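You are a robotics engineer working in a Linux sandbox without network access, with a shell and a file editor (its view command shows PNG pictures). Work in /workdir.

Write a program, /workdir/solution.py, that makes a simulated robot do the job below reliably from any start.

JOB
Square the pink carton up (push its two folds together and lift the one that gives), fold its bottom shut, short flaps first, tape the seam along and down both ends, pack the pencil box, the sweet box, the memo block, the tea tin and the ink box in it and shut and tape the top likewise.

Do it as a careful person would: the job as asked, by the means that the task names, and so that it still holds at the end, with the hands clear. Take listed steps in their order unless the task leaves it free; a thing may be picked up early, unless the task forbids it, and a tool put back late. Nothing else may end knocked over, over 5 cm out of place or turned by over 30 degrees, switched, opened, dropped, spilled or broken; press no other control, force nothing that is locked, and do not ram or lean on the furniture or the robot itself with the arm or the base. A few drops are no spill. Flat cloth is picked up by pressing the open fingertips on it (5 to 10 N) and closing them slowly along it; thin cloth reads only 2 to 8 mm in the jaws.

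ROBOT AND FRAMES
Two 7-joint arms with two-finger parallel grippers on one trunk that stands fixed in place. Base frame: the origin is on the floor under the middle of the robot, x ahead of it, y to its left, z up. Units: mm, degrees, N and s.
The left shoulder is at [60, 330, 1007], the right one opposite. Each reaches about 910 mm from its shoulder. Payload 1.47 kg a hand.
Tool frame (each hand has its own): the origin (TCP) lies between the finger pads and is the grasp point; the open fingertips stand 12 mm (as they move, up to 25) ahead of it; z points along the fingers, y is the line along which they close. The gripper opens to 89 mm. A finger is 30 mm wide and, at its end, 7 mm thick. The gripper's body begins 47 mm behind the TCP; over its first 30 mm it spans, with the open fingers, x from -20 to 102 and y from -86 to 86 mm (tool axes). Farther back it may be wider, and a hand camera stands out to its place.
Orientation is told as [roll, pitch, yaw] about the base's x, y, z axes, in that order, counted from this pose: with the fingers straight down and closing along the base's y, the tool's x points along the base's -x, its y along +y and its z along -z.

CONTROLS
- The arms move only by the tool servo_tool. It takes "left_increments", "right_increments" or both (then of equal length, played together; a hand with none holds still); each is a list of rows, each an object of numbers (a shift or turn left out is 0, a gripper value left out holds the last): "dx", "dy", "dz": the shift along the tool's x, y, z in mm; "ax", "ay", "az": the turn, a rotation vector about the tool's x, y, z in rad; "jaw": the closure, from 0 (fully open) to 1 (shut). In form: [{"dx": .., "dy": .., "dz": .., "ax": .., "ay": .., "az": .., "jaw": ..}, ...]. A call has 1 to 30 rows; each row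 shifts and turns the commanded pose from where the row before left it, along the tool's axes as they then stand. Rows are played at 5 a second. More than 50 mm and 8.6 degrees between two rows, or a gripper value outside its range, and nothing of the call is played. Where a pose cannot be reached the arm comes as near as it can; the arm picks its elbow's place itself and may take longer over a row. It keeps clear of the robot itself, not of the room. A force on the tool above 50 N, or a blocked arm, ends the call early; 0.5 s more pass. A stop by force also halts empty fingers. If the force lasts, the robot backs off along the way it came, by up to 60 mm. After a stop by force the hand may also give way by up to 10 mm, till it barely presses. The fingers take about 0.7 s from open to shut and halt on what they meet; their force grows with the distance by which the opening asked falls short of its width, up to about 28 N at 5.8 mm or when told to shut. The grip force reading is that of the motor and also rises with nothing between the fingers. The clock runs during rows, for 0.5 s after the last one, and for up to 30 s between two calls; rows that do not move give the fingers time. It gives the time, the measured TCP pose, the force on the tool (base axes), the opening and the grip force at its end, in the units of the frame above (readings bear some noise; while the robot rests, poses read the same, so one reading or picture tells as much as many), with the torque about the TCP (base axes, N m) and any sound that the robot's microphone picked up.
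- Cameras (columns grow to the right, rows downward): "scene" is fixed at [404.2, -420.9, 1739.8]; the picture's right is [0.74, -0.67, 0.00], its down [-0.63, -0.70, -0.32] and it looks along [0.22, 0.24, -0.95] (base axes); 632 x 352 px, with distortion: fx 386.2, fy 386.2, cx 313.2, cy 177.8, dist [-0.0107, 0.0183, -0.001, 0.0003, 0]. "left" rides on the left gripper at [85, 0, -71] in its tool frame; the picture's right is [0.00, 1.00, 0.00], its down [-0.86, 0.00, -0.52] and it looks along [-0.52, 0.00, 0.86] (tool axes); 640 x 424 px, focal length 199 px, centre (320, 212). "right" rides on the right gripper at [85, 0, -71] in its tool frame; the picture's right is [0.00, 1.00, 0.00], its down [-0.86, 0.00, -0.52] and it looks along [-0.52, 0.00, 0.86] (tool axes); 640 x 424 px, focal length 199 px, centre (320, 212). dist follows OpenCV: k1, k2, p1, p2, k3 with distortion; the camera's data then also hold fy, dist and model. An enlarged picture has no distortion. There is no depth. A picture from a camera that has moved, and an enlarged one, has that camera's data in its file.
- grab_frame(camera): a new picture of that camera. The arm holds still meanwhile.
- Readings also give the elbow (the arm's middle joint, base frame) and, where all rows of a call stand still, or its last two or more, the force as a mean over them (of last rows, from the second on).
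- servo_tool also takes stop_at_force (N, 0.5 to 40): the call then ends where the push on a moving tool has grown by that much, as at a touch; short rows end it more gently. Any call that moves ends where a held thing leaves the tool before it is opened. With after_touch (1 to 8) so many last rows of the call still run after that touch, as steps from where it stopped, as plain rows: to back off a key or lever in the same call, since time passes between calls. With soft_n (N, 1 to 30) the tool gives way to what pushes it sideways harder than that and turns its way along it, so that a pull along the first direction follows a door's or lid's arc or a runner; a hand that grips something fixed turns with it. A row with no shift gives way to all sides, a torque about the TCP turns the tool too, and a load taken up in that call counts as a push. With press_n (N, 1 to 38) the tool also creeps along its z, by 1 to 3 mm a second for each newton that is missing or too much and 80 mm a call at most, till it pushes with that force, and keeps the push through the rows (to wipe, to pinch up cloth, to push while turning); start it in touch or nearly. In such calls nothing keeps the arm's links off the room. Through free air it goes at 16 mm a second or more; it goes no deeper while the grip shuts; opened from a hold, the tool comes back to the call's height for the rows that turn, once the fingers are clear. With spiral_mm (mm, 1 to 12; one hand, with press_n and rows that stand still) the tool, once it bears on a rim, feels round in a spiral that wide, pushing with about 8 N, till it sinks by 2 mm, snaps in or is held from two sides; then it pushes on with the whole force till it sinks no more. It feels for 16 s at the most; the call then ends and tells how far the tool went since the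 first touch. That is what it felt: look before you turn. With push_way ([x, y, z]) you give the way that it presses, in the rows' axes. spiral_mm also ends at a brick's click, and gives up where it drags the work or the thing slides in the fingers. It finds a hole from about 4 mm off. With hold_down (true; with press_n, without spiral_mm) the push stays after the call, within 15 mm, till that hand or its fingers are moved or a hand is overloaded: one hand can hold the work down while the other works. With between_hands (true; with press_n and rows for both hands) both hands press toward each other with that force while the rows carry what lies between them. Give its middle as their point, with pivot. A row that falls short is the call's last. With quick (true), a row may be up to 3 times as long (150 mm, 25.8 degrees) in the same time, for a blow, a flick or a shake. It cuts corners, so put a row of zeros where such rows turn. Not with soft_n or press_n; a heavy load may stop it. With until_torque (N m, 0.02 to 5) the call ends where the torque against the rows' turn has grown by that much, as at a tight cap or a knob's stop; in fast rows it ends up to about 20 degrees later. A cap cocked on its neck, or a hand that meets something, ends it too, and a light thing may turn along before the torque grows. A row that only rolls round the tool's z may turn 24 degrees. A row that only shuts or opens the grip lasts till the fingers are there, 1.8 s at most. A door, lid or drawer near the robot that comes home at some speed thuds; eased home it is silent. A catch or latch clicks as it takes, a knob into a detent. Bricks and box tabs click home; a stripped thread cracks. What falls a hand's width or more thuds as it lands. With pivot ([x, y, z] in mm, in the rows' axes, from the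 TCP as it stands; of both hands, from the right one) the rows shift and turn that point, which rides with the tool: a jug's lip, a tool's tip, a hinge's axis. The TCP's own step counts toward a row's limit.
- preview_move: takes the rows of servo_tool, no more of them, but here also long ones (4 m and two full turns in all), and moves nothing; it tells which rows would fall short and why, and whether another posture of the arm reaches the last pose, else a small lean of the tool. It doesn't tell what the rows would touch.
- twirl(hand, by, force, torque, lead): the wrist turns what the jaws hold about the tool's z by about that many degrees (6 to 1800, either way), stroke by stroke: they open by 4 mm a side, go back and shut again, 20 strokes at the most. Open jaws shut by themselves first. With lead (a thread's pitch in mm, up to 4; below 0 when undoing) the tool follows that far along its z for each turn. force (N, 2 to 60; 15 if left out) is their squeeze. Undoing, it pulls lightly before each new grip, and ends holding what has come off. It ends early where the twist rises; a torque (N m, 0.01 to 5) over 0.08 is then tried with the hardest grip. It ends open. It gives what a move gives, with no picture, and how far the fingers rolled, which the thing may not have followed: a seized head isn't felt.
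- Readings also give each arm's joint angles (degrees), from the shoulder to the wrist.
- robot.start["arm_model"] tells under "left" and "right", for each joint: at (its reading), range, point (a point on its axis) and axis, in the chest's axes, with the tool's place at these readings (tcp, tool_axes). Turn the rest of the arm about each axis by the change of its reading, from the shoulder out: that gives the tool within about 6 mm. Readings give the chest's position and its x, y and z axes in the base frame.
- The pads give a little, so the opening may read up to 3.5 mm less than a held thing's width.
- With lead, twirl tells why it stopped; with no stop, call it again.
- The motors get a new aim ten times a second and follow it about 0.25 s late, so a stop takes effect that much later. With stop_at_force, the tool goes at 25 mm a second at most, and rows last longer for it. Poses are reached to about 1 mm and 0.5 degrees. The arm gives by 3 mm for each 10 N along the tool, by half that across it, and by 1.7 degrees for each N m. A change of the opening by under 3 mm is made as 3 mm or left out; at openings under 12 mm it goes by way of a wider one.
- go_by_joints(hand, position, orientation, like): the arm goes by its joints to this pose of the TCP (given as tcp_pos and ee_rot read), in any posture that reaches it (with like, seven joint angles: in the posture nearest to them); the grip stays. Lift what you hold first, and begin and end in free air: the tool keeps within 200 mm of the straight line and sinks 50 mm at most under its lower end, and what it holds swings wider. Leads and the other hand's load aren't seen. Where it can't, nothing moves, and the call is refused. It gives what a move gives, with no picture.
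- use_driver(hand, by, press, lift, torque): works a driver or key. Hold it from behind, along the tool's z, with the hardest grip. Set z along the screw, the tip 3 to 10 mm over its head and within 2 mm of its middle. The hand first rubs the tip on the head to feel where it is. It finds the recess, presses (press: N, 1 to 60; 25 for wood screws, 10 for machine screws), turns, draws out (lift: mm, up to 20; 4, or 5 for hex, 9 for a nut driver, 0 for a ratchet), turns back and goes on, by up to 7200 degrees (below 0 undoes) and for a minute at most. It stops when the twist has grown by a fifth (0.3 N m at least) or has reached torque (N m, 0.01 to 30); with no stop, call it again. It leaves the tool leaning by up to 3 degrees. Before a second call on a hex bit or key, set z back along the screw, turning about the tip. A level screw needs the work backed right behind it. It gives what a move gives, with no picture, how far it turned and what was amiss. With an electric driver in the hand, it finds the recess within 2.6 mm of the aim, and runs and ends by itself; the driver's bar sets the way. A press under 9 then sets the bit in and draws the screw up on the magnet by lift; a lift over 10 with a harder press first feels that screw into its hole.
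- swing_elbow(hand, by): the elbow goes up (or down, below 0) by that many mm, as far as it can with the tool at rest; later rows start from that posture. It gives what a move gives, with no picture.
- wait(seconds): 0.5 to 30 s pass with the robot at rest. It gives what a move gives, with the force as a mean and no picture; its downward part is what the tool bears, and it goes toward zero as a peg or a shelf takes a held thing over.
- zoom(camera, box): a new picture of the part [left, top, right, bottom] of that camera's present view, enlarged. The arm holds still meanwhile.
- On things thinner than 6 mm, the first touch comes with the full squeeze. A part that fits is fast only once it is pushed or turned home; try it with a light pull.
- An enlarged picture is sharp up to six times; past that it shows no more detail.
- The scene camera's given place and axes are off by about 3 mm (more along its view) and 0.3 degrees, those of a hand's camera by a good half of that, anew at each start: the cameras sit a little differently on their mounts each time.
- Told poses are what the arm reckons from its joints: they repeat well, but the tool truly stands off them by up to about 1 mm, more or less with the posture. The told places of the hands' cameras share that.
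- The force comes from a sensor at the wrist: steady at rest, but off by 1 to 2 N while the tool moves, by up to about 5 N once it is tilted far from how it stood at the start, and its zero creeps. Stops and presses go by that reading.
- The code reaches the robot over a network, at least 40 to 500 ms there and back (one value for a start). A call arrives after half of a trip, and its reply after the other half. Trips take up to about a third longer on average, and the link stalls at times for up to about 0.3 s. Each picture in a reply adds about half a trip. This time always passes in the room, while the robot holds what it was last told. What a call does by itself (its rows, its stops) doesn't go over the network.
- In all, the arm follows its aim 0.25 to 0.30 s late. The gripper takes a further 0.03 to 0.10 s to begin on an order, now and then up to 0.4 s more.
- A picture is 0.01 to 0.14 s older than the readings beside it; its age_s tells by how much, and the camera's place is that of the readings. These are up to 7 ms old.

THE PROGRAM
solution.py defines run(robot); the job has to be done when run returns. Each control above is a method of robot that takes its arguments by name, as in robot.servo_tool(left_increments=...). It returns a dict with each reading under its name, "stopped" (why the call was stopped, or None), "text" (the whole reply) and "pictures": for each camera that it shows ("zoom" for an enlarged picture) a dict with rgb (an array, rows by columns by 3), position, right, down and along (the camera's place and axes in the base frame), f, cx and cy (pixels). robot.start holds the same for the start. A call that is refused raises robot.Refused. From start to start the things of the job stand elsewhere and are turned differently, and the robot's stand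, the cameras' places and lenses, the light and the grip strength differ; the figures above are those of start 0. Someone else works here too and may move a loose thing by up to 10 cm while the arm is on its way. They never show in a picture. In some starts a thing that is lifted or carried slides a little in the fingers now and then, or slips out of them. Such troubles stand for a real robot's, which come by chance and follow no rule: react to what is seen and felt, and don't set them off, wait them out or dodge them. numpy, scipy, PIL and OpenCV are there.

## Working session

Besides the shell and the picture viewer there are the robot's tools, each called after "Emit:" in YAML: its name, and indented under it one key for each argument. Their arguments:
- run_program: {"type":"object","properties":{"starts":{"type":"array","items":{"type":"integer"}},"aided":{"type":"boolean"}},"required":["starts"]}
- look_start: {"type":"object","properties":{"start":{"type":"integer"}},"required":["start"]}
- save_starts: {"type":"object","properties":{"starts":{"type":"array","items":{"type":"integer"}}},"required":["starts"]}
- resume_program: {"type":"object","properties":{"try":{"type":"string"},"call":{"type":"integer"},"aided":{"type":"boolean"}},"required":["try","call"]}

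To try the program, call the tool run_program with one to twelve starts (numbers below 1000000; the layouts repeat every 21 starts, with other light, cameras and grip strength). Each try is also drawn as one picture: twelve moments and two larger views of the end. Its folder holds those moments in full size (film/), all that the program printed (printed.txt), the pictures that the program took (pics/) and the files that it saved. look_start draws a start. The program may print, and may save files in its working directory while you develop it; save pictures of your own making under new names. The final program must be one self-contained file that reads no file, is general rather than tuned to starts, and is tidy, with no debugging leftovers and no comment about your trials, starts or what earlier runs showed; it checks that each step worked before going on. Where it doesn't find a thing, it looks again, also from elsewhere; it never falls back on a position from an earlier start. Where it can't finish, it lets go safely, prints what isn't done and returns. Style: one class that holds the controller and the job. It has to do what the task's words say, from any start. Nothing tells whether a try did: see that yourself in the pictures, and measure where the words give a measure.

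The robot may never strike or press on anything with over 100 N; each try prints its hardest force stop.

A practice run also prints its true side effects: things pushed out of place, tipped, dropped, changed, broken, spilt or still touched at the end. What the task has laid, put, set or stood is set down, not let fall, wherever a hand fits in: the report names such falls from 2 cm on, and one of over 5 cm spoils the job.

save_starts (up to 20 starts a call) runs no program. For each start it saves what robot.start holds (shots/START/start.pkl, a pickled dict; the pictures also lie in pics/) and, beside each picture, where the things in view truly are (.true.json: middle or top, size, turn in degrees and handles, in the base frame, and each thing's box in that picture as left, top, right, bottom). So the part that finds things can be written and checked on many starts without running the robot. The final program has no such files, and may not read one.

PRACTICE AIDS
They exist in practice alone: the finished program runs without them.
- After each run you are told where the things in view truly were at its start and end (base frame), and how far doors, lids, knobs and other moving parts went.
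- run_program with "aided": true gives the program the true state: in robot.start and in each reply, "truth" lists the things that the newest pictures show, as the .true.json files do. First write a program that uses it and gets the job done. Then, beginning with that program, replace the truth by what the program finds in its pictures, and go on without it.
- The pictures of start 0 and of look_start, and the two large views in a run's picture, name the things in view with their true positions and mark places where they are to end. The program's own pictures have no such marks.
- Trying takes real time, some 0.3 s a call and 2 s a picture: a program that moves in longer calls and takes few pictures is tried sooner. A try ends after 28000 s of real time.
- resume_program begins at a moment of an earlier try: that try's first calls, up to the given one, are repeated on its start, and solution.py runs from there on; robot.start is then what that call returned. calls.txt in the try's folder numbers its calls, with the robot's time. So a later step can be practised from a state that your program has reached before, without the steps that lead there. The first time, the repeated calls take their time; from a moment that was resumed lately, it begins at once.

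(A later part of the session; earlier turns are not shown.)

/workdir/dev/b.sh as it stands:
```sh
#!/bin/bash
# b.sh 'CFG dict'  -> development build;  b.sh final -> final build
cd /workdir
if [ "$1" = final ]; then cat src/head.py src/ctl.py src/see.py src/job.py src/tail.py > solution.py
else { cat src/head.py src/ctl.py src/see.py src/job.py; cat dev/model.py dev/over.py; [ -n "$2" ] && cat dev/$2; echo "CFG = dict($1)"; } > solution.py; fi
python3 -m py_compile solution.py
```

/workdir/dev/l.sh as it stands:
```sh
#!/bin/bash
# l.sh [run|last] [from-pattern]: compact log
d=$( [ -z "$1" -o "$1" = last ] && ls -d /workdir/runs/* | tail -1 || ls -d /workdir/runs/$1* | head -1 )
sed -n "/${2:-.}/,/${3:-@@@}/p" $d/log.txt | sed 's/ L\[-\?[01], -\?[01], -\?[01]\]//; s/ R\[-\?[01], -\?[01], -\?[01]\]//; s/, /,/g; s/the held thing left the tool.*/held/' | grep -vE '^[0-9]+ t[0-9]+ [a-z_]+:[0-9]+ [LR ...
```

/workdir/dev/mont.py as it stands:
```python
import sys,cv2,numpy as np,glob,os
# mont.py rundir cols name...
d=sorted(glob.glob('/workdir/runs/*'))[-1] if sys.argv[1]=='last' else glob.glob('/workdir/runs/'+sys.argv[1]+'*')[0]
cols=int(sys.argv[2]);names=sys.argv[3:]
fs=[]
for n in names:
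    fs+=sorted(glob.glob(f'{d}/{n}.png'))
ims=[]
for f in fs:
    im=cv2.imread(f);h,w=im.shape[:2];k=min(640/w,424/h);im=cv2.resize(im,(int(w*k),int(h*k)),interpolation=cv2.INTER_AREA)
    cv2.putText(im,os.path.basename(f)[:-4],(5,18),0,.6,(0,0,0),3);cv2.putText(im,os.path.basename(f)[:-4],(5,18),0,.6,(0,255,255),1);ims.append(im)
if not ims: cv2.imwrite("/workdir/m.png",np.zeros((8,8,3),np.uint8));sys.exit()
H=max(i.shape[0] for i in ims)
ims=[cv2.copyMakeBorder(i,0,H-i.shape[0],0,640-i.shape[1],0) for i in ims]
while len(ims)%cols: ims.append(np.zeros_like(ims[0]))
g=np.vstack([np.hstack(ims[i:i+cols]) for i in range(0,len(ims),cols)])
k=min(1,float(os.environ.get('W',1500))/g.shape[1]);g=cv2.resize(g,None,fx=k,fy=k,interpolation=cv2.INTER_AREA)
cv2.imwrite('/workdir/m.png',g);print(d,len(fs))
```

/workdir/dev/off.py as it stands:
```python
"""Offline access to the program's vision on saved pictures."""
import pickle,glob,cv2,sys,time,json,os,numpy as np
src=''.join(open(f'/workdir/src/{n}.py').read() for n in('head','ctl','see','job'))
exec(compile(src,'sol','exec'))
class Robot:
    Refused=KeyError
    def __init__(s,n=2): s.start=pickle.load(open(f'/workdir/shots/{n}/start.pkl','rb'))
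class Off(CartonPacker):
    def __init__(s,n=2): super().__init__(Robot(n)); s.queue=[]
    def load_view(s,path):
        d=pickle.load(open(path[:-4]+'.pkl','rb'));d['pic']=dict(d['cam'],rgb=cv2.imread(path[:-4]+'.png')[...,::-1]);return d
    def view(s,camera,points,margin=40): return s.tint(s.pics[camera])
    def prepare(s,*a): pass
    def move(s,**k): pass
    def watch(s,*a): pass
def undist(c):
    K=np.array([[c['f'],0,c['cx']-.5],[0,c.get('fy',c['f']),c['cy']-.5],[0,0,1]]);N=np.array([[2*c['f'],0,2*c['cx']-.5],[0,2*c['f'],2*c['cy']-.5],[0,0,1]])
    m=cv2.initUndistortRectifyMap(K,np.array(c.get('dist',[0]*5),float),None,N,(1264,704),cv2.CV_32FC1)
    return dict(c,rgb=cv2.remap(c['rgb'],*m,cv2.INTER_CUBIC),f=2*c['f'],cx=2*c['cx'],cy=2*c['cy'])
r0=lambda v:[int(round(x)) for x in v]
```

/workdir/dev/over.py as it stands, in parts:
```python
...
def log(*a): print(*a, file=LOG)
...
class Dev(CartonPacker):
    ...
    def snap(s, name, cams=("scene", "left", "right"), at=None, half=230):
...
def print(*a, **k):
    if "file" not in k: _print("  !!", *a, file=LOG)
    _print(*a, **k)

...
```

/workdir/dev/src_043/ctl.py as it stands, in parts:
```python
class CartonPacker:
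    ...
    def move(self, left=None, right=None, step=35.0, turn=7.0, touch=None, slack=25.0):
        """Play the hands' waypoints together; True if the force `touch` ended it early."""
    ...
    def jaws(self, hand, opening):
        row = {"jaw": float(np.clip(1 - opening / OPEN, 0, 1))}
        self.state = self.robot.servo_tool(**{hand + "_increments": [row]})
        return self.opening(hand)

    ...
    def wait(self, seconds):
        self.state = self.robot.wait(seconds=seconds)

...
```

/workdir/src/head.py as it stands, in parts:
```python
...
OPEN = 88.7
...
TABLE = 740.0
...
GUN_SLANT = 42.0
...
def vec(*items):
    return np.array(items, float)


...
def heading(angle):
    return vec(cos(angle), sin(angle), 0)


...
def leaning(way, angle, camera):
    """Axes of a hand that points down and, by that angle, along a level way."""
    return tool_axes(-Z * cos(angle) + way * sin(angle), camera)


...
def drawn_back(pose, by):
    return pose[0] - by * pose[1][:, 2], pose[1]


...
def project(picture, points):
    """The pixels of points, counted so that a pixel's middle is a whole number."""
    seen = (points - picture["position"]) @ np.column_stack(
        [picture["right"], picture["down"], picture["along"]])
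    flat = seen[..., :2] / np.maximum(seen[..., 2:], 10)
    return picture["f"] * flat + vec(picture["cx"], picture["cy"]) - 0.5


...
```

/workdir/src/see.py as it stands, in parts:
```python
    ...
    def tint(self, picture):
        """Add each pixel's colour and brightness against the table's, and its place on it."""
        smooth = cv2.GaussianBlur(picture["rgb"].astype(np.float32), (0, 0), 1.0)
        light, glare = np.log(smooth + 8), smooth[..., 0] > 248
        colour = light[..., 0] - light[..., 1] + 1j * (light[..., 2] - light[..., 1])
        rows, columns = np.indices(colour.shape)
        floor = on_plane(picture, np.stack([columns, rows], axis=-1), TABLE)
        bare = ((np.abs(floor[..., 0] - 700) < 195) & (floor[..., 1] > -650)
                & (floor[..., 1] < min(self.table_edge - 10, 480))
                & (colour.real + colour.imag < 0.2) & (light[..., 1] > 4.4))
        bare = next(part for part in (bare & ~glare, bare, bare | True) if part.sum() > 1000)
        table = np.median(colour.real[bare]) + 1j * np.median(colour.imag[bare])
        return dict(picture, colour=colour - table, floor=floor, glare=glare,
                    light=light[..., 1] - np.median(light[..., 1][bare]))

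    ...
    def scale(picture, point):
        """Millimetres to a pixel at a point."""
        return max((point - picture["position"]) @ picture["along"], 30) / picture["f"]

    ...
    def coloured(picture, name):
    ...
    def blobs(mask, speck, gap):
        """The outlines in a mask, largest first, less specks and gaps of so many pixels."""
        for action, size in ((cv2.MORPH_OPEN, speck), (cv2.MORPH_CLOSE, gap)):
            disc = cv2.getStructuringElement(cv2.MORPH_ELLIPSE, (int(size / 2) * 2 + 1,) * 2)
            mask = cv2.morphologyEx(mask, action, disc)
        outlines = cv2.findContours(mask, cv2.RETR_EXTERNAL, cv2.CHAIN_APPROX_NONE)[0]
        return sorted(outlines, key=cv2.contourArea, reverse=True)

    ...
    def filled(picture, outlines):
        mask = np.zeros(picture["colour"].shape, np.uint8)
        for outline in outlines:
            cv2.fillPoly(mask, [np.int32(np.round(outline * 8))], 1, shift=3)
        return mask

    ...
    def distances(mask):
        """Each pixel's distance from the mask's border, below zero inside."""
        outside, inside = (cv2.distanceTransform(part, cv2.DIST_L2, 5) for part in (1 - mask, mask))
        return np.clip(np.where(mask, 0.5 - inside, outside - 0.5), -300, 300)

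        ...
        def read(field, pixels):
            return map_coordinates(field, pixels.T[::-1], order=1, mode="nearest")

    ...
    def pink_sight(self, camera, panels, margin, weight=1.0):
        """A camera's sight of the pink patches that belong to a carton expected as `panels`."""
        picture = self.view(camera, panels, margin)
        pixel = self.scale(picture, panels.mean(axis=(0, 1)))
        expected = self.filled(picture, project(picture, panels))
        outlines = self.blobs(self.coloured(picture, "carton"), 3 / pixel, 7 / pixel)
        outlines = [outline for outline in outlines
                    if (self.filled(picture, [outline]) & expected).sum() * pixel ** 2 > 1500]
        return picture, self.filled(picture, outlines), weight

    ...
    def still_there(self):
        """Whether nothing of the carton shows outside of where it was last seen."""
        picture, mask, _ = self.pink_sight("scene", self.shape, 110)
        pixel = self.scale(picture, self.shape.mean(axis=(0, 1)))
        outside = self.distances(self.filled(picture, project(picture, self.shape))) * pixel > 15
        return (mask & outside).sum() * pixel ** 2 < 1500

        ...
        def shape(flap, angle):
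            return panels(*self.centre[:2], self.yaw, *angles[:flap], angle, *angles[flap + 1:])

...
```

View /workdir/m.png

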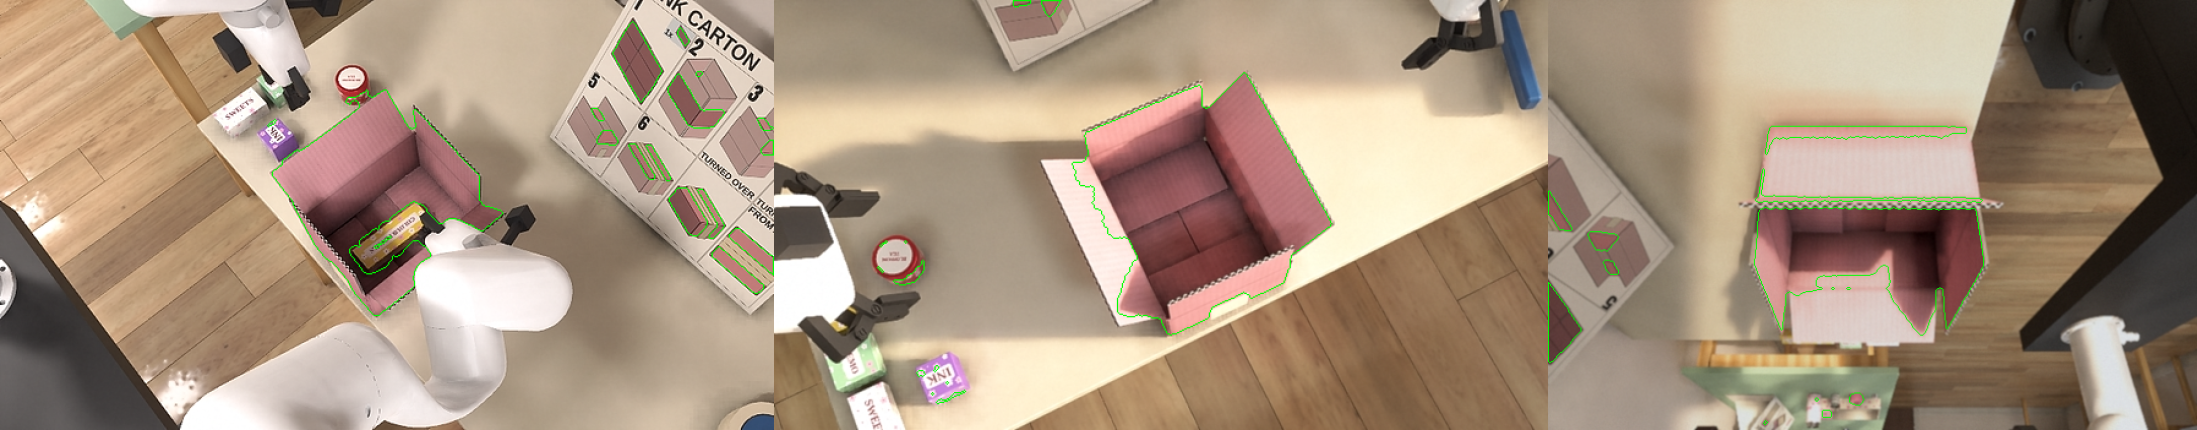

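```bash
cd /workdir && grep -n "def view" -A22 dev/over.py | head -60; cat dev/vc.py
```

```text
75:    def view(s, camera, points, margin=40):
76-        p = super().view(camera, points, margin); s.k += 1
77-        fr = inspect.currentframe().f_back
78-        while fr.f_code.co_name in ("pink_sight", "fit_carton", "<listcomp>"): fr = fr.f_back
79-        tag = f"v{s.k:03d}_{fr.f_code.co_name}_{camera[0]}"; s.tag = tag
80-        cv2.imwrite(tag + ".png", p["rgb"][..., ::-1])
81-        args = {k: v for k, v in fr.f_locals.items() if k in ("name", "level", "short", "long", "middle", "yaw", "angle")}
82-        pickle.dump(dict(cam={k: p[k] for k in ("position", "right", "down", "along", "f", "cx", "cy")}, truth=dict(s.truth), args=args,
83-                         shape=s.shape, centre=s.centre, yaw=s.yaw, poses={h: s.pose(h) for h in SIDE}, goods=dict(s.goods), edge=s.table_edge, packed=list(s.packed)), open(tag + ".pkl", "wb"))
84-        return p
85-
86-class Checked(Dev):
87-    """Runs on the real vision, and logs its error where the truth is given."""
88-    def good_error(s, name):
89-        if name not in s.goods: return name[:3] + " MISSED"
90-        o = f"{name[:3]}{r0(s.goods[name][0][:2])}{s.goods[name][1]:.0f}" + "!side" * (s.size[name] != GOODS[name])
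91-        if name in s.truth:
92-            t = s.truth[name]; e = s.goods[name][0][:2] - t["centre"][:2]
93-            o += f" e{r0(e)}{wrap(s.goods[name][1] - t['yaw'], 90) * (name != 'tea tin'):.0f}" + f" tilt{t['tilt']}" * (t["tilt"] > 5)
94-        return o
95-    def survey_goods(s):
96-        try: super().survey_goods()
97-        finally: log("  >", s.tag, "edge", s.table_edge, *[s.good_error(name) for name in GOODS if name not in s.packed])
# vc.py [every] [pattern]: refit the standing carton in saved pictures
exec(open('/workdir/dev/off.py').read())
from multiprocessing import Pool
def one(f):
    k=int(os.path.basename(f)[1:4]); fs=[(glob.glob(f'{os.path.dirname(f)}/v{k+i:03d}_look_at_box*.png') or [None])[0] for i in range(3)]
    if None in fs: return None
    o=Off(); D=[o.load_view(g) for g in fs]; x=D[0]; T=D[2]['truth']; a=x['args']
    if 'pink carton' not in T: return None
    o.pics={{'s':'scene','l':'left','r':'right'}[g[-5]]:y['pic'] for g,y in zip(fs,D)}
    o.centre,o.yaw,o.table_edge=x['centre'],x['yaw'],x['edge']; Q=[]; fit=o.fit
    def spy(*b): r=fit(*b); Q.append(r[1]); return r
    o.fit=spy; tag=f[14:].split('_look')[0]
    try: ang=o.look_at_box(a['level'],a['short'],a['long'])
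    except RuntimeError: return tag,max(Q),99,99,99,False
    t=T['pink carton']; front=vec(*t['centre'][:2],TABLE); yaw=o.yaw+wrap(t['yaw']-o.yaw,180); n=heading(yaw+90); c=front+HALF_WIDE*n*np.sign(n@(o.centre-front))
    end='bottom' if a['level']>100 else 'top'; tr=[T.get(f'pink carton {w} {end} flap',{}).get('now',np.nan) for w in('left','right','front','back')]
    fe=np.nan_to_num(np.r_[np.sort(ang[::2])-np.minimum(np.sort(tr[:2]),90),np.sort(ang[1::2])-np.sort(tr[2:])])
    return tag,Q[-1],np.linalg.norm(o.centre-c),o.yaw-yaw,np.abs(fe).max(),o.still_there()
fs=[f for f in sorted(glob.glob(f'/workdir/runs/{sys.argv[2] if len(sys.argv)>2 else "04[1-9]"}*/v*look_at_box_s.png'))][::int(sys.argv[1]) if len(sys.argv)>1 else 1]
with Pool(2) as pool: R=[r for r in pool.map(one,fs) if r]
A=np.array([r[1:] for r in R],float); print(len(R),'q',np.percentile(A[:,0],[0,5,50]).round(2),'pos',np.percentile(A[:,1],[50,95,100]).round(1),'yaw',np.percentile(abs(A[:,2]),[50,95,100]).round(1),'flap',np.percentile(A[:,3],[50,95,100]).round(),'moved',(A[:,4]==0).sum())
print(*[f'{r[0]}:q{r[1]:.2f},{r[2]:.0f}mm,{r[3]:.0f},f{r[4]:.0f}'+',moved'*(not r[5]) for r in R if r[1]<.66 or r[2]>6 or abs(r[3])>4 or r[4]>20 or not r[5]][:30])
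```

```bash
cd /workdir && cat > dev/vst.py <<'EOF'
# vst.py [prefix] [show paths...]: rerun still_there on saved pictures
exec(open('/workdir/dev/off.py').read())
from multiprocessing import Pool
def parts(f):
    o=Off(); v=o.load_view(f); o.pics={'scene':v['pic']}; o.table_edge=v['edge']; o.shape=v['shape']; o.centre=v['centre']; o.goods=v['goods']; o.packed=v['packed']
    picture,mask,_=o.pink_sight('scene',o.shape,110); pixel=o.scale(picture,o.shape.mean(axis=(0,1)))
    d=o.distances(o.filled(picture,project(picture,o.shape)))*pixel
    return o,picture,mask,pixel,d
def one(f):
    o,picture,mask,pixel,d=parts(f); r=[o.still_there()]
    base=o.shape.copy()
    for far in (50,):
        for a in range(0,360,90):
            o.shape=base+far*heading(a+20); r.append(o.still_there())
    return f[14:].split('_still')[0],(mask&(d>15)).sum()*pixel**2,r
if len(sys.argv)>2:
    ims=[]
    for path in sys.argv[2:]:
        o,picture,mask,pixel,d=parts(glob.glob(f'/workdir/runs/{path}*.png')[0]); im=picture['rgb'][...,::-1].copy()
        im[(mask>0)&(d>15)]=(0,255,0); im[np.abs(d)<pixel*.6]=(255,0,0); ims.append(cv2.resize(im,(int(im.shape[1]*380/im.shape[0]),380)))
    cv2.imwrite('/workdir/m.png',np.hstack(ims))
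else:
    fs=sorted(glob.glob(f'/workdir/runs/{sys.argv[1]}*/v*still_there_s.png'))
    with Pool(2) as pool: R=pool.map(one,fs)
    print(len(R),'false alarms',sum(not r[2][0] for r in R),'missed shifts',np.mean([r[2][1:] for r in R]).round(3))
    print([(r[0],int(r[1])) for r in sorted(R,key=lambda r:-r[1])[:14]])
EOF
python3 dev/vst.py '04[5-9]'; python3 dev/vst.py x 049_start0/v034 049_start0/v085
```

```text
253 false alarms 30 missed shifts 0.066
[('049_start22/v076', 4293), ('049_start22/v094', 4277), ('049_start22/v090', 4234), ('049_start22/v098', 4180), ('049_start22/v086', 4157), ('049_start22/v081', 4106), ('049_start0/v108', 3300), ('049_start0/v104', 3293), ('049_start0/v095', 3287), ('049_start0/v100', 3275), ('049_start0/v085', 3250), ('045_start0/v099', 3187), ('049_start0/v034', 2473), ('045_start0/v042', 1912)]
```

View /workdir/m.png

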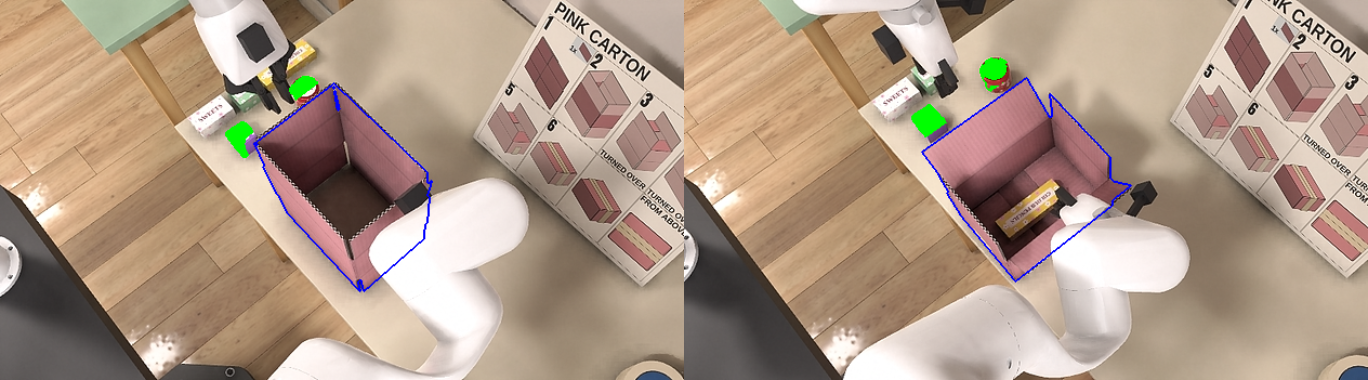

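```bash
cd /workdir && cp -r src dev/src_049 && (time python3 dev/vc.py 2 '04[5-9]') 2>&1 | cut -c1-1500 | grep -v "^$\|user\|sys"; python3 - <<'EOF'
p='src/see.py';s=open(p).read()
s=s.replace('''        light, glare = np.log(smooth + 8), smooth[..., 0] > 248
''','''        light = np.log(smooth + 8)
        glare = smooth[..., 0] > np.percentile(smooth[..., 0], 99.7) - 6
''')
s=s.replace('''        outlines = self.blobs(self.coloured(picture, "carton"), 3 / pixel, 7 / pixel)
''','''        red, blue = picture["colour"].real, picture["colour"].imag
        # Sun bleaches the carton nearly white, and the vivid goods' patterns blur to pink.
        bleached = picture["glare"] & (blue > 0.08) & (red + blue > 0.04)
        vivid = np.uint8((red > 0.62) | (blue > 0.3))
        mask = self.coloured(picture, "carton") & (expected | (self.distances(vivid) * pixel > 7))
        mask |= bleached & (self.distances(expected) * pixel < 14)
        outlines = self.blobs(mask, 3 / pixel, 7 / pixel)
''')
open(p,'w').write(s)
EOF
python3 dev/vst.py '04[5-9]'; python3 dev/vc.py 2 '04[5-9]' | cut -c1-1500
```

```text
126 q [0.6  0.74 0.87] pos [2.2 4.  4.6] yaw [1.  2.8 4.9] flap [ 2. 64. 98.] moved 0
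045_start0/v065:q0.86,2mm,2,f93 045_start16/v062:q0.80,4mm,-5,f2 045_start20/v055:q0.81,1mm,-1,f63 048_start20/v036:q0.93,1mm,0,f24 048_start20/v044:q0.94,1mm,0,f24 048_start20/v060:q0.81,0mm,-1,f64 048_start22/v029:q0.66,2mm,-0,f34 048_start22/v037:q0.70,4mm,-2,f49 049_start0/v040:q0.96,1mm,0,f24 049_start20/v041:q0.93,2mm,-1,f64 049_start20/v055:q0.81,1mm,-1,f64 049_start20/v076:q0.70,4mm,-3,f42 049_start22/v044:q0.60,1mm,-2,f63 049_start22/v065:q0.70,5mm,-2,f49 049_start22/v073:q0.80,3mm,-1,f98 049_start22/v083:q0.75,4mm,-1,f98 049_start22/v091:q0.75,4mm,-1,f98 049_start47/v043:q0.70,2mm,-0,f50
real	0m25.499s
253 false alarms 6 missed shifts 0.065
[('049_start22/v094', 4309), ('049_start22/v076', 4302), ('049_start22/v090', 4262), ('049_start22/v098', 4192), ('049_start22/v086', 4154), ('049_start22/v081', 4126), ('045_start12/v029', 319), ('045_start13/v028', 43), ('049_start47/v046', 40), ('045_start20/v051', 26), ('048_start47/v021', 7), ('049_start22/v023', 3), ('048_start26/v034', 3), ('049_start20/v096', 1)]
126 q [0.7  0.78 0.89] pos [2.  3.8 4.5] yaw [1.  2.8 5.2] flap [ 2. 10. 93.] moved 0
045_start0/v065:q0.87,3mm,2,f93 045_start16/v062:q0.79,4mm,-5,f2 049_start0/v040:q0.98,1mm,0,f24 049_start20/v041:q0.92,2mm,-1,f64 049_start20/v055:q0.93,2mm,-1,f64 049_start47/v043:q0.70,2mm,-0,f50
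```

```bash
cd /workdir && for p in 045_start0:v067 045_start16:v064 049_start20:v043 049_start20:v057 049_start47:v045; do grep -B30 "> ${p#*:}_look" runs/${p%:*}/log.txt | grep STAGE | tail -1 | cut -c1-50; grep "> ${p#*:}_look" runs/${p%:*}/log.txt | cut -c1-150; done; W=170 dev/l.sh 049_start20 'STAGE 21' 'Attempt 4' | grep -v "back_off\|let_go" | head -70
```

```text
  > v067_look_at_box_r [613, -50] -16 [90, 90, 90, 98] e[-2, 0]1.6 B[l94 r90 f90 b90] T[l0 r-0 f1 b1]  q0.80
== STAGE 9 stand it upright after call 288 centre 
  > v064_look_at_box_r [600, -30] -4 [2, 3, 2, 2] e[4, 0]-4.9 B[l94 r90 f90 b90] T[l0 r0 f0 b1]  q0.77
== STAGE 6 fold the bottom's long flaps after call
  > v043_look_at_box_r [634, -48] -19 [26, 62, 90, 51] e[1, 1]-1.0 B[l92 r90 f52 b51] T[l-0 r0 f1 b0]  q0.93
  > v057_look_at_box_r [633, -48] -19 [26, 66, 90, 51] e[0, 1]-1.1 B[l92 r90 f52 b51] T[l-0 r0 f1 b0]  q0.81
== STAGE 4 stand it bottom up after call 190 centr
  > v045_look_at_box_r [609, -48] -89 [2, 1, 50, 2] e[0, -2]-0.1 B[l0 r0 f0 b0] T[l0 r-0 f0 b0]  q0.70
== STAGE 21 tape the top after call 529 centre [629,-52] yaw -18
530 t1138 go_to_rest:433 l L[0,2,0] w89/89
531 t1143 find_gun:914 R L[0,2,0] w89/89
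  > v121_find_gun_r ([579,-544],-14) e[0,2]0.0
  > v122_sight_gun_r ([579,-544],-14) e[0,2]-0.1
538 t1158 take_gun:1445 R L[0,2,0] w89/49
  > v123_sight_grip_r [42.2  4.4 42. ] true handle [0,0,-1] centre [0,0,-1]
541 t1161 take_gun:1451 R L[0,2,0] R[1,0,-3] w89/22
542 t1165 gauge_gun:1483 R L[0,2,0] R[1,-1,-3] w89/22
543 t1167 gauge_gun:1485 R L[1,2,0] R[1,-1,-4] w89/22
  > v124_sight_grip_r [38.  12.  55.5] true handle [2,0,1] centre [-1,-1,-21]
  at tape:1590 run_tape:1542 gauge_gun:1488 check_grip:1462
  > 125fail front[606,-127,792] yaw164 tilt90 in[628,-53,748] tube91 B[l90 r90 f90 b90] T[l88 r89 f51 b51] 
  !! Attempt 1 to tape the top failed: the tape gun has slid
556 t1184 return_gun:1465 R R[1,0,-3] w89/22
  > v126_sight_grip_r [38.2 13.  54.8] true handle [2,0,0] centre [-1,0,-21]
558 t1186 return_gun:1469 R L[0,2,0] R[1,0,-4] w89/22
559 t1189 return_gun:1470 R w89/22 STOP row 10 (right hand): 
561 t1193 return_gun:1474 R L[0,2,0] w89/49
562 t1195 go_to_rest:433 l L[0,2,0] w89/49
564 t1201 watch:803 LR L[0,2,0] w89/89
  > v129_look_at_box_r [630,-51] -18 [90,58,90,52] e[2,2]-2.3 B[l90 r90 f90 b90] T[l88 r89 f51 b51]  q0.90
    in: pen[-7,-47,18]4 swe[-78,27,20]-88 mem[72,37,22]2 tea[-1,35,22]-19 ink[2,-46,49]-89
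  > v132_look_at_box_r [630,-52] -18 [90,58,90,58] e[2,1]-2.4 B[l90 r90 f90 b90] T[l88 r89 f51 b51]  q0.82
    in: pen[-7,-47,18]4 swe[-78,28,20]-88 mem[72,38,22]2 tea[-1,35,22]-19 ink[2,-46,49]-89
573 t1211 find_gun:914 R L[0,2,0] w89/89
  > v133_find_gun_r ([578,-543],-14) e[0,2]-0.2
  > v134_sight_gun_r ([578,-543],-14) e[0,2]-0.2
579 t1219 take_gun:1445 R L[0,2,0] w89/22
  > v135_sight_grip_r [44.1  1.1 43.4] true handle [-1,-1,-1] centre [-1,0,-1]
581 t1222 take_gun:1451 R L[0,2,0] R[1,0,-4] w89/22
582 t1226 gauge_gun:1483 R L[0,2,0] R[1,-1,-3] w89/22
583 t1229 gauge_gun:1485 R L[0,2,0] R[0,-1,-4] w89/22
  > v136_sight_grip_r [35.5  4.9 43.1] true handle [6,1,1] centre [7,-1,-2]
585 t1230 gauge_gun:1489 R L[0,2,0] R[1,-1,-4] w89/22
586 t1234 gauge_gun:1490 R L[0,2,0] R[1,-1,-2] w89/22 STOP row 13 (right hand): 
587 t1236 gauge_gun:1494 R L[0,2,0] R[1,-1,-4] w89/22
588 t1237 prepare:417 L L[0,2,0] R[1,-1,-4] w89/22
589 t1241 prepare:418 l R[1,-1,-4] w89/22
590 t1245 run_tape:1544 L R[1,-1,-4] w80/22
591 t1247 close_in:1154 L R[0,-1,-4] w80/22
593 t1250 run_tape:1546 L L[0,1,16] R[0,-1,-4] w63/22
594 t1253 run_tape:1549 R L[-1,2,6] w62/0 STOP row 9 (right hand): held
  at tape:1590 run_tape:1549 move:347
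  > 138fail front[606,-127,792] yaw164 tilt90 in[628,-53,748] tube91 B[l90 r90 f90 b90] T[l90 r90 f87 b86] 
  !! Attempt 2 to tape the top failed: a held thing slipped out
  > v139_find_gun_r None None
  > v140_find_gun_s None None
  > v141_find_gun_r ([801,34],-106) e[2,0]-0.2
  !! Attempt 3 to tape the top failed: the right arm cannot follow the way
620 t1287 find_gun:914 R L[0,2,0] w86/89
  > v142_find_gun_r None None
  > v143_find_gun_s None None
  > v144_find_gun_r ([800,33],-106) e[1,-1]-0.2
  !! Attempt 4 to tape the top failed: the right arm cannot follow the way
```

```bash
cd /workdir && for d in runs/04[1-9]*; do n=$(grep -c "STAGE \(7\|1[89]\|2[01]\) tape" $d/log.txt); echo "$d tapings=$n $(grep -h '!! Attempt' $d/log.txt | grep -E 'slipped|slid|missed|caught' | sed 's/.*to \(tape the [a-z]*\|pack the [a-z]*\|move the goods\).*failed: /\1:/; s/a held thing slipped out/OUT/; s/the tape gun has slid/slid/; s/the //g' | tr '\n' ';')"; done; W=170 dev/l.sh 049_start20 'STAGE 7' 'STAGE 8' | grep -v "back_off\|let_go" | grep -B5 -A12 "Attempt 1" | cut -c1-130
```

```text
runs/041_start0 tapings=0 
runs/041_start1 tapings=0 
runs/041_start2 tapings=0 
runs/041_start3 tapings=0 
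runs/041_start4 tapings=0 
runs/041_start5 tapings=0 
runs/042_start0 tapings=0 
runs/042_start1 tapings=0 
runs/042_start10 tapings=0 
runs/042_start11 tapings=0 
runs/042_start15 tapings=0 
runs/042_start3 tapings=0 
runs/042_start4 tapings=0 
runs/042_start5 tapings=0 
runs/042_start6 tapings=0 
runs/042_start7 tapings=0 
runs/042_start8 tapings=0 
runs/042_start9 tapings=0 
runs/043_start0 tapings=1 pack memo:OUT;pack memo:OUT;pack tea:OUT;
runs/043_start12 tapings=2 
runs/043_start13 tapings=1 move goods:OUT;pack sweet:OUT;pack tea:OUT;
runs/043_start15 tapings=1 
runs/043_start7 tapings=1 
runs/044_start7 tapings=0 
runs/045_start0 tapings=1 move goods:OUT;tape bottom:OUT;
runs/045_start12 tapings=2 tape top:tape gun is caught;
runs/045_start13 tapings=2 move goods:ink box was missed;tape top:slid;
runs/045_start16 tapings=2 
runs/045_start20 tapings=1 
runs/048_start20 tapings=1 move goods:sweet box was missed;
runs/048_start22 tapings=1 
runs/048_start26 tapings=1 move goods:OUT;tape bottom:slid;
runs/048_start38 tapings=1 
runs/048_start47 tapings=1 tape bottom:slid;
runs/049_start0 tapings=1 
runs/049_start20 tapings=2 tape bottom:OUT;tape top:slid;tape top:OUT;
runs/049_start22 tapings=1 move goods:memo block was missed;
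runs/049_start38 tapings=2 move goods:memo block was missed;pack memo:OUT;pack tea:OUT;
runs/049_start47 tapings=2 move goods:ink box was missed;move goods:OUT;pack tea:OUT;
  > v045_sight_gun_r ([578,-546],-13) e[-1,1]-0.5
  > v046_sight_grip_r [40.6  2.8 41.9] true handle [2,0,0] centre [2,0,0]
193 t432 take_gun:1451 R w89/0 STOP row 6 (right hand): held
  at tape:1590 run_tape:1540 take_gun:1451 move:347
  > 47fail front[609,-123,866] yaw-18 tilt90 in[633,-50,911] tube90 B[l92 r90 f52 b51] T[l-0 r0 f1 b0] 
  !! Attempt 1 to tape the bottom failed: a held thing slipped out
  > v048_find_gun_r ([585,-587],-9) e[0,1]0.1
  > v049_sight_gun_r ([585,-587],-9) e[0,1]-0.0
  > v050_sight_grip_r [41.8  1.2 42.1] true handle [0,0,1] centre [0,-1,1]
214 t461 take_gun:1451 R R[0,0,-3] w89/22
215 t463 return_gun:1465 R R[0,0,-3] w89/22
  > v051_sight_grip_r [41.5  1.2 41.9] true handle [2,0,1] centre [1,0,1]
217 t465 return_gun:1469 R R[0,0,-3] w89/22
  > v054_look_at_box_r [634,-49] -19 [26,66,90,51] e[1,1]-1.0 B[l92 r90 f52 b51] T[l-0 r0 f1 b0]  q0.80
  > v057_look_at_box_r [633,-48] -19 [26,66,90,51] e[0,1]-1.1 B[l92 r90 f52 b51] T[l-0 r0 f1 b0]  q0.81
  > v058_find_gun_r ([578,-546],-14) e[-1,1]0.4
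  > v059_sight_gun_r ([579,-546],-14) e[0,1]0.4
  > v060_sight_grip_r [42.2  1.8 42.6] true handle [0,0,-1] centre [0,-1,0]
```

```bash
cd /workdir && ls runs/049_start20/ | grep "v13[6-9]\|v14[01]"; W=1300 python3 dev/mont.py 049_start20 3 'v136*' 'v138*' 'v141*'
```

```text
v136_sight_grip_r.pkl
v136_sight_grip_r.png
v137_still_there_s.pkl
v137_still_there_s.png
v139_find_gun_r.pkl
v139_find_gun_r.png
v140_find_gun_s.pkl
v140_find_gun_s.png
v141_find_gun_r.pkl
v141_find_gun_r.png
/workdir/runs/049_start20 2
```

View /workdir/m.png

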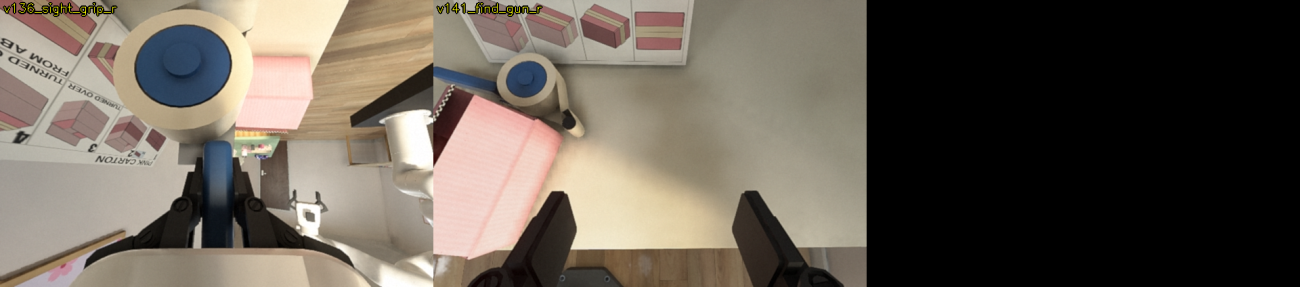

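```bash
cd /workdir && for d in runs/04[3-9]*; do grep -B4 "slipped out\|has slid\|is caught" $d/log.txt | grep -E "STOP|^  at" | sed 's/ L\[[^]]*\]//; s/ R\[[^]]*\]//; s/the held thing left the tool.*//; s/ move:[0-9]*//g' | cut -c1-70 | tr '\n' ' ' | sed "s|^|${d:5} |"; echo; done | grep -v '^$' | cut -c1-420; W=150 dev/l.sh 045_start0 'STAGE 7' 'STAGE 8' | grep -A3 "Attempt 1"
```

```text
043_start0 444 t1031 pack:1607 L w0/89 STOP row 10 (left hand):    at pack:1607 473 t1078 pack:1607 L w4/89 STOP row 5 (left hand):    at pack:1607 
043_start13 31 t48 stand_at:1090 L w0/89 STOP row 5 (left hand):    at clear_table:1124 park:1107 stand_at:1090 438 t883 pack:1607 L w0/89 STOP row 14 (left hand):    at pack:1607 640 t1239 pack:1607 L w0/89 STOP row 10 (left hand):    at pack:1607 
045_start0 78 t144 stand_at:1097 L w0/89 STOP row 9 (left hand):    at clear_table:1131 park:1114 stand_at:1097 303 t682 return_gun:1449 R w61/0 STOP row 18 (right hand):    at tape:1573 run_tape:1561 return_gun:1449 
045_start12   at tape:1573 run_tape:1554 press_roller:1889 press_roller:1494 rolle 
045_start13   at tape:1573 run_tape:1533 check_grip:1446 
048_start26 42 t75 stand_at:1112 L w0/89 STOP row 11 (left hand):    at clear_table:1146 park:1129 stand_at:1112   at tape:1588 run_tape:1540 gauge_gun:1486 check_grip:1460 
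048_start47   at tape:1588 run_tape:1540 gauge_gun:1486 check_grip:1460 
049_start20 193 t432 take_gun:1451 R w89/0 STOP row 6 (right hand):    at tape:1590 run_tape:1540 take_gun:1451   at tape:1590 run_tape:1542 gauge_gun:1488 check_grip:1462 594 t1253 run_tape:1549 R w62/0 STOP row 9 (right hand):    at tape:1590 run_tape:1549 
049_start38 405 t858 pack:1624 L w0/89 STOP row 7 (left hand):    at pack:1624 468 t979 pack:1624 L w0/89 STOP row 5 (left hand):    at pack:1624 
049_start47 85 t154 lower:1057 L w0/89 STOP row 9 (left hand):    at clear_table:1148 park:1131 stand_at:1116 lower:1058 467 t1012 pack:1624 L w0/89 STOP row 10 (left hand):    at pack:1624 
  !! Attempt 1 to tape the bottom failed: a held thing slipped out
310 t688 back_off:1690 L R[0,2,0] w73/0
312 t692 let_go:1047 R R[0,2,0] w73/12
314 t696 back_off:1690 R R[0,2,-1] w73/12
```

```bash
cd /workdir && cat dev/s2.py; sed -n '/^def run/,$p' dev/over.py; sed -n 1,74p dev/over.py | grep -n "def \|truth" | head -30
```

```text
def resumed(centre, yaw, edge, packed=0, flaps=(1, -44, 1, -46)):
    def setup(d):
        d.centre, d.yaw, d.table_edge, d.angle = vec(*centre, TABLE), yaw, edge, 90
        d.packed = list(GOODS)[:packed]
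        d.goods = {name: (d.parking_spot(name), 0.0) for name in GOODS}
        d.look_at_box(ON_BOTTOM, 0, -SPLAY)
    return setup
def run(robot):
    d = Checked(robot)
    try:
        if "setup" in CFG: CFG["setup"](d)
        d.work()
        d.watch(d.sides()); d.snap("end", at=d.centre + 90 * Z)
        log("== END")
    except Exception as e:
        log(traceback.format_exc()[-900:]); print("CRASHED", repr(e))
7:def log(*a): print(*a, file=LOG)
8:def r0(v): return [int(round(x)) for x in v]
12:    def __init__(s, robot):
13:        s.r, s.n, s.start, s.Refused, s.truth, s.quiet = robot, CFG.get("call", 0), dict(robot.start), robot.Refused, {}, False
17:    def note(s, out):
18:        for t in out.get("truth") or []: s.truth[t["name"]] = t
19:    def __getattr__(s, name):
21:        def call(**kw):
41:    def __init__(s, robot):
42:        super().__init__(Spy(robot)); s.k = 0; s.truth = s.robot.truth
43:    def snap(s, name, cams=("scene", "left", "right"), at=None, half=230):
58:        pickle.dump(dict(cams=meta, truth=dict(s.truth), centre=s.centre, yaw=s.yaw, goods=dict(s.goods),
61:    def brief(s):
62:        T = s.truth; o = ""
70:    def peek(s, name): s.snap(name, ("scene",), at=s.centre + 90 * Z)
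72:    def mount_error(s, pictures):
```

```bash
cd /workdir && sed -n '/STAGE 7/,/run_tape:1547/p' runs/049_start38/log.txt | cut -c1-90 | head -24; sed -n 43,57p dev/over.py; cat > dev/s3.py <<'EOF'

def drop(d):
    d.table_edge = 400
    d.jaws("right", 60); d.wait(2)
    d.move(right=drawn_back(d.aim["right"], 100))
    pose = vec(560, -330, TABLE + 300), leaning(X, GUN_SLANT, X)
    d.move(right=pose + (OPEN,), step=45)
    d.snap("fell", at=vec(700, -300, TABLE), half=330)
    log({k: v for k, v in d.truth.items() if "gun" in k or "leaf" in k})
    raise SystemExit
EOF
dev/b.sh 'setup=drop' s3.py
```

```text
== STAGE 7 tape the bottom after call 194 centre [633, -49] yaw -17
195 t421 go_to_rest:433 l L[0, 0, 0] R[0, 0, 0] w89/89
196 t426 find_gun:914 R L[0, 0, 0] R[0, 0, 0] w89/89
  > v047_find_gun_r ([647, -492], -20) e[-2, 3]-0.6
198 t428 prepare:417 R L[0, 0, 0] R[0, 0, 0] w89/89
199 t429 prepare:418 r L[0, 0, 0] R[-1, 0, 0] w89/89
200 t431 take_gun:1436 R L[0, 0, 0] R[-1, 0, 0] w89/89
  > v048_sight_gun_r ([647, -492], -19) e[-2, 3]-0.4
202 t433 take_gun:1444 R L[0, 0, 0] R[-1, 0, 0] w89/49
203 t436 take_gun:1445 R L[0, 0, 0] R[0, 0, 0] w89/49
204 t437 take_gun:1445 R L[0, 0, 0] R[0, -1, 1] w89/22
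  > v049_sight_grip_r [43.9  0.  43.8] true handle [2, 1, -1] centre [2, 0, -1]
206 t439 take_gun:1451 R L[0, 0, 0] R[-1, 0, -4] w89/22
207 t443 gauge_gun:1483 R L[0, 0, 0] R[0, 0, -4] w89/22
208 t445 gauge_gun:1485 R L[0, 0, 0] R[0, 0, -4] w89/22
  > v050_sight_grip_r [37.7  0.7 43.9] true handle [7, 0, 1] centre [7, -1, -2]
210 t447 gauge_gun:1489 R L[0, 0, 0] R[0, 0, -4] w89/22
211 t450 gauge_gun:1490 R L[0, 0, 0] R[0, 0, -3] w89/22 STOP row 12 (right hand): 
212 t451 gauge_gun:1494 R L[0, 0, 0] R[0, 0, -4] w89/22
213 t456 run_tape:1544 L L[0, 0, 0] R[0, 0, -4] w80/22
214 t458 close_in:1154 L L[0, 0, 0] R[0, 0, -4] w80/22
216 t461 run_tape:1546 L L[-1, 1, 13] R[0, 0, -4] w61/22
217 t464 run_tape:1549 R L[-2, 1, 14] R[0, 0, -4] w61/22
  > v052_sight_grip_r [36.5  2.2 43.4] true handle [8, 0, 0] centre [7, -1, -1]
    def snap(s, name, cams=("scene", "left", "right"), at=None, half=230):
        s.k += 1; pics = {}
        for cam in cams:
            out = s.robot.grab_frame(camera=cam); pics[cam] = out["pictures"][cam]
        if at is not None:
            p = pics.get("scene") or s.scenecam
            d = at - np.array(p["position"]); z = d @ np.array(p["along"])
            u, v, h = p["cx"] + p["f"] * (d @ np.array(p["right"])) / z, p["cy"] + p["f"] * (d @ np.array(p["down"])) / z, p["f"] * half / z
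            box = [int(max(0, u - h * 1.3)), int(max(0, v - h)), int(min(631, u + h * 1.3)), int(min(351, v + h))]
            pics["zoom"] = s.robot.zoom(camera="scene", box=box)["pictures"]["zoom"]
        if "scene" in pics: s.scenecam = pics["scene"]
        tag = f"{s.k:02d}{name}"
        for cam, p in pics.items():
            if cam != "scene" or at is None: cv2.imwrite(f"{tag}_{cam[0]}.png", p["rgb"][..., ::-1])
        meta = {c: {k: v for k, v in p.items() if k != "rgb"} for c, p in pics.items()}
```

Emit:
resume_program:
  try: "049_start38"
  call: 212
  aided: true

```text
start 38: the program ran to its end; ended at 461 s after 8 calls; force stops 0; side effects: none; picture: runs/050_start38/film.png
truly, at the start (base frame, mm): pink carton middle [654.0, -162.0, 742.0], turned -93.0 degrees; pencil box middle [747.0, 117.0, 751.0], turned -172.0 degrees; pink carton inside top [610.0, -160.0, 818.0], turned -93.0 degrees; sweet box middle [617.0, 95.0, 753.0], turned 87.0 degrees; memo block middle [735.0, 35.0, 755.0], turned 48.0 degrees; tea tin middle [539.0, -7.0, 759.0], turned 4.0 degrees; ink box middle [650.0, 185.0, 760.0], turned 94.0 degrees; pink carton back bottom flap middle [558.0, -307.0, 751.0], turned to 0.0 degrees (shut 90.0, open 0.0); pink carton front bottom flap middle [566.0, -157.0, 742.0], turned to 0.0 degrees (shut 90.0, open 0.0); pink carton left bottom flap middle [571.0, -128.0, 748.0], turned to 0.0 degrees (shut 90.0, open 0.0); pink carton back wall middle [647.0, -311.0, 751.0], turned to 178.0 degrees (shut 90.0, open 0.0); pink carton left wall middle [656.0, -132.0, 748.0], turned to 2.0 degrees (shut 90.0, open 0.0)
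truly, at the end (base frame, mm): pink carton middle [613.0, -115.0, 866.0], turned -14.0 degrees; pencil box middle [730.0, 404.0, 751.0], turned -180.0 degrees; pink carton inside top [632.0, -40.0, 911.0], turned -14.0 degrees; sweet box middle [550.0, 403.0, 753.0], turned 0.0 degrees; memo block middle [627.0, 403.0, 755.0], turned 0.0 degrees; tea tin middle [715.0, 321.0, 759.0], turned 47.0 degrees; ink box middle [563.0, 319.0, 760.0], turned 0.0 degrees; pink carton front bottom flap middle [620.0, -86.0, 941.0], turned to 50.8 degrees (shut 90.0, open 0.0); blue tape gun middle [569.0, -182.0, 769.0], turned -176.0 degrees; pink carton left bottom flap middle [567.0, -25.0, 911.0], turned to 93.3 degrees (shut 90.0, open 0.0); pink carton right bottom flap middle [700.0, -57.0, 914.0], turned to 89.2 degrees (shut 90.0, open 0.0); pink carton front top flap middle [613.0, -114.0, 778.0], turned to 1.0 degrees (shut 90.0, open 0.0); pink carton back bottom flap middle [648.0, 5.0, 942.0], turned to 49.8 degrees (shut 90.0, open 0.0); pink carton right wall middle [737.0, -67.0, 866.0], turned to 88.3 degrees (shut 90.0, open 0.0); pink carton left wall middle [530.0, -14.0, 866.0], turned to 88.3 degrees (shut 90.0, open 0.0); pink carton left top flap middle [530.0, -14.0, 782.0], turned to 0.0 degrees (shut 90.0, open 0.0)
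truly, parts that move: pink carton back bottom flap turns from 90 (shut) to 0 (open) degrees: 0 at the start, 0 to 88.4 on the way, 49.8 at the end; pink carton front bottom flap turns from 90 (shut) to 0 (open) degrees: 0 at the start, 0 to 90 on the way, 50.8 at the end; pink carton left bottom flap turns from 90 (shut) to 0 (open) degrees: 0 at the start, 0 to 156 on the way, 93.3 at the end; pink carton back wall turns from 90 (shut) to 0 (open) degrees: 178 at the start, 45 to 178 on the way, 91.7 at the end; pink carton left wall turns from 90 (shut) to 0 (open) degrees: 2 at the start, 2 to 135 on the way, 88.3 at the end; pink carton back top flap turns from 90 (shut) to 0 (open) degrees: 0 at the start, 0 to 1.6 on the way, 0.6 at the end; pink carton left top flap turns from 90 (shut) to 0 (open) degrees: 0 at the start, 0 to 0 on the way, 0 at the end; pink carton front top flap turns from 90 (shut) to 0 (open) degrees: 0 at the start, 0 to 1 on the way, 1 at the end
```

```bash
cd /workdir && tail -2 runs/050_start38/log.txt | cut -c1-900; W=1900 python3 dev/mont.py 050_start38 3 '*fell*'
```

```text
  > 01fell front[613, -115, 866] yaw-14 tilt90 in[632, -40, 911] tube88 B[l93 r89 f51 b50] T[l0 f1 b1] 
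{'blue tape gun': {'name': 'blue tape gun', 'centre': [569.0, -182.0, 769.0], 'size': [307.0, 125.0, 58.0], 'yaw': -176.0, 'tilt': 0, 'foot_top_z': [740.0, 798.0], 'handles': [[661.0, -158.0, 769.0]]}}
/workdir/runs/050_start38 3
```

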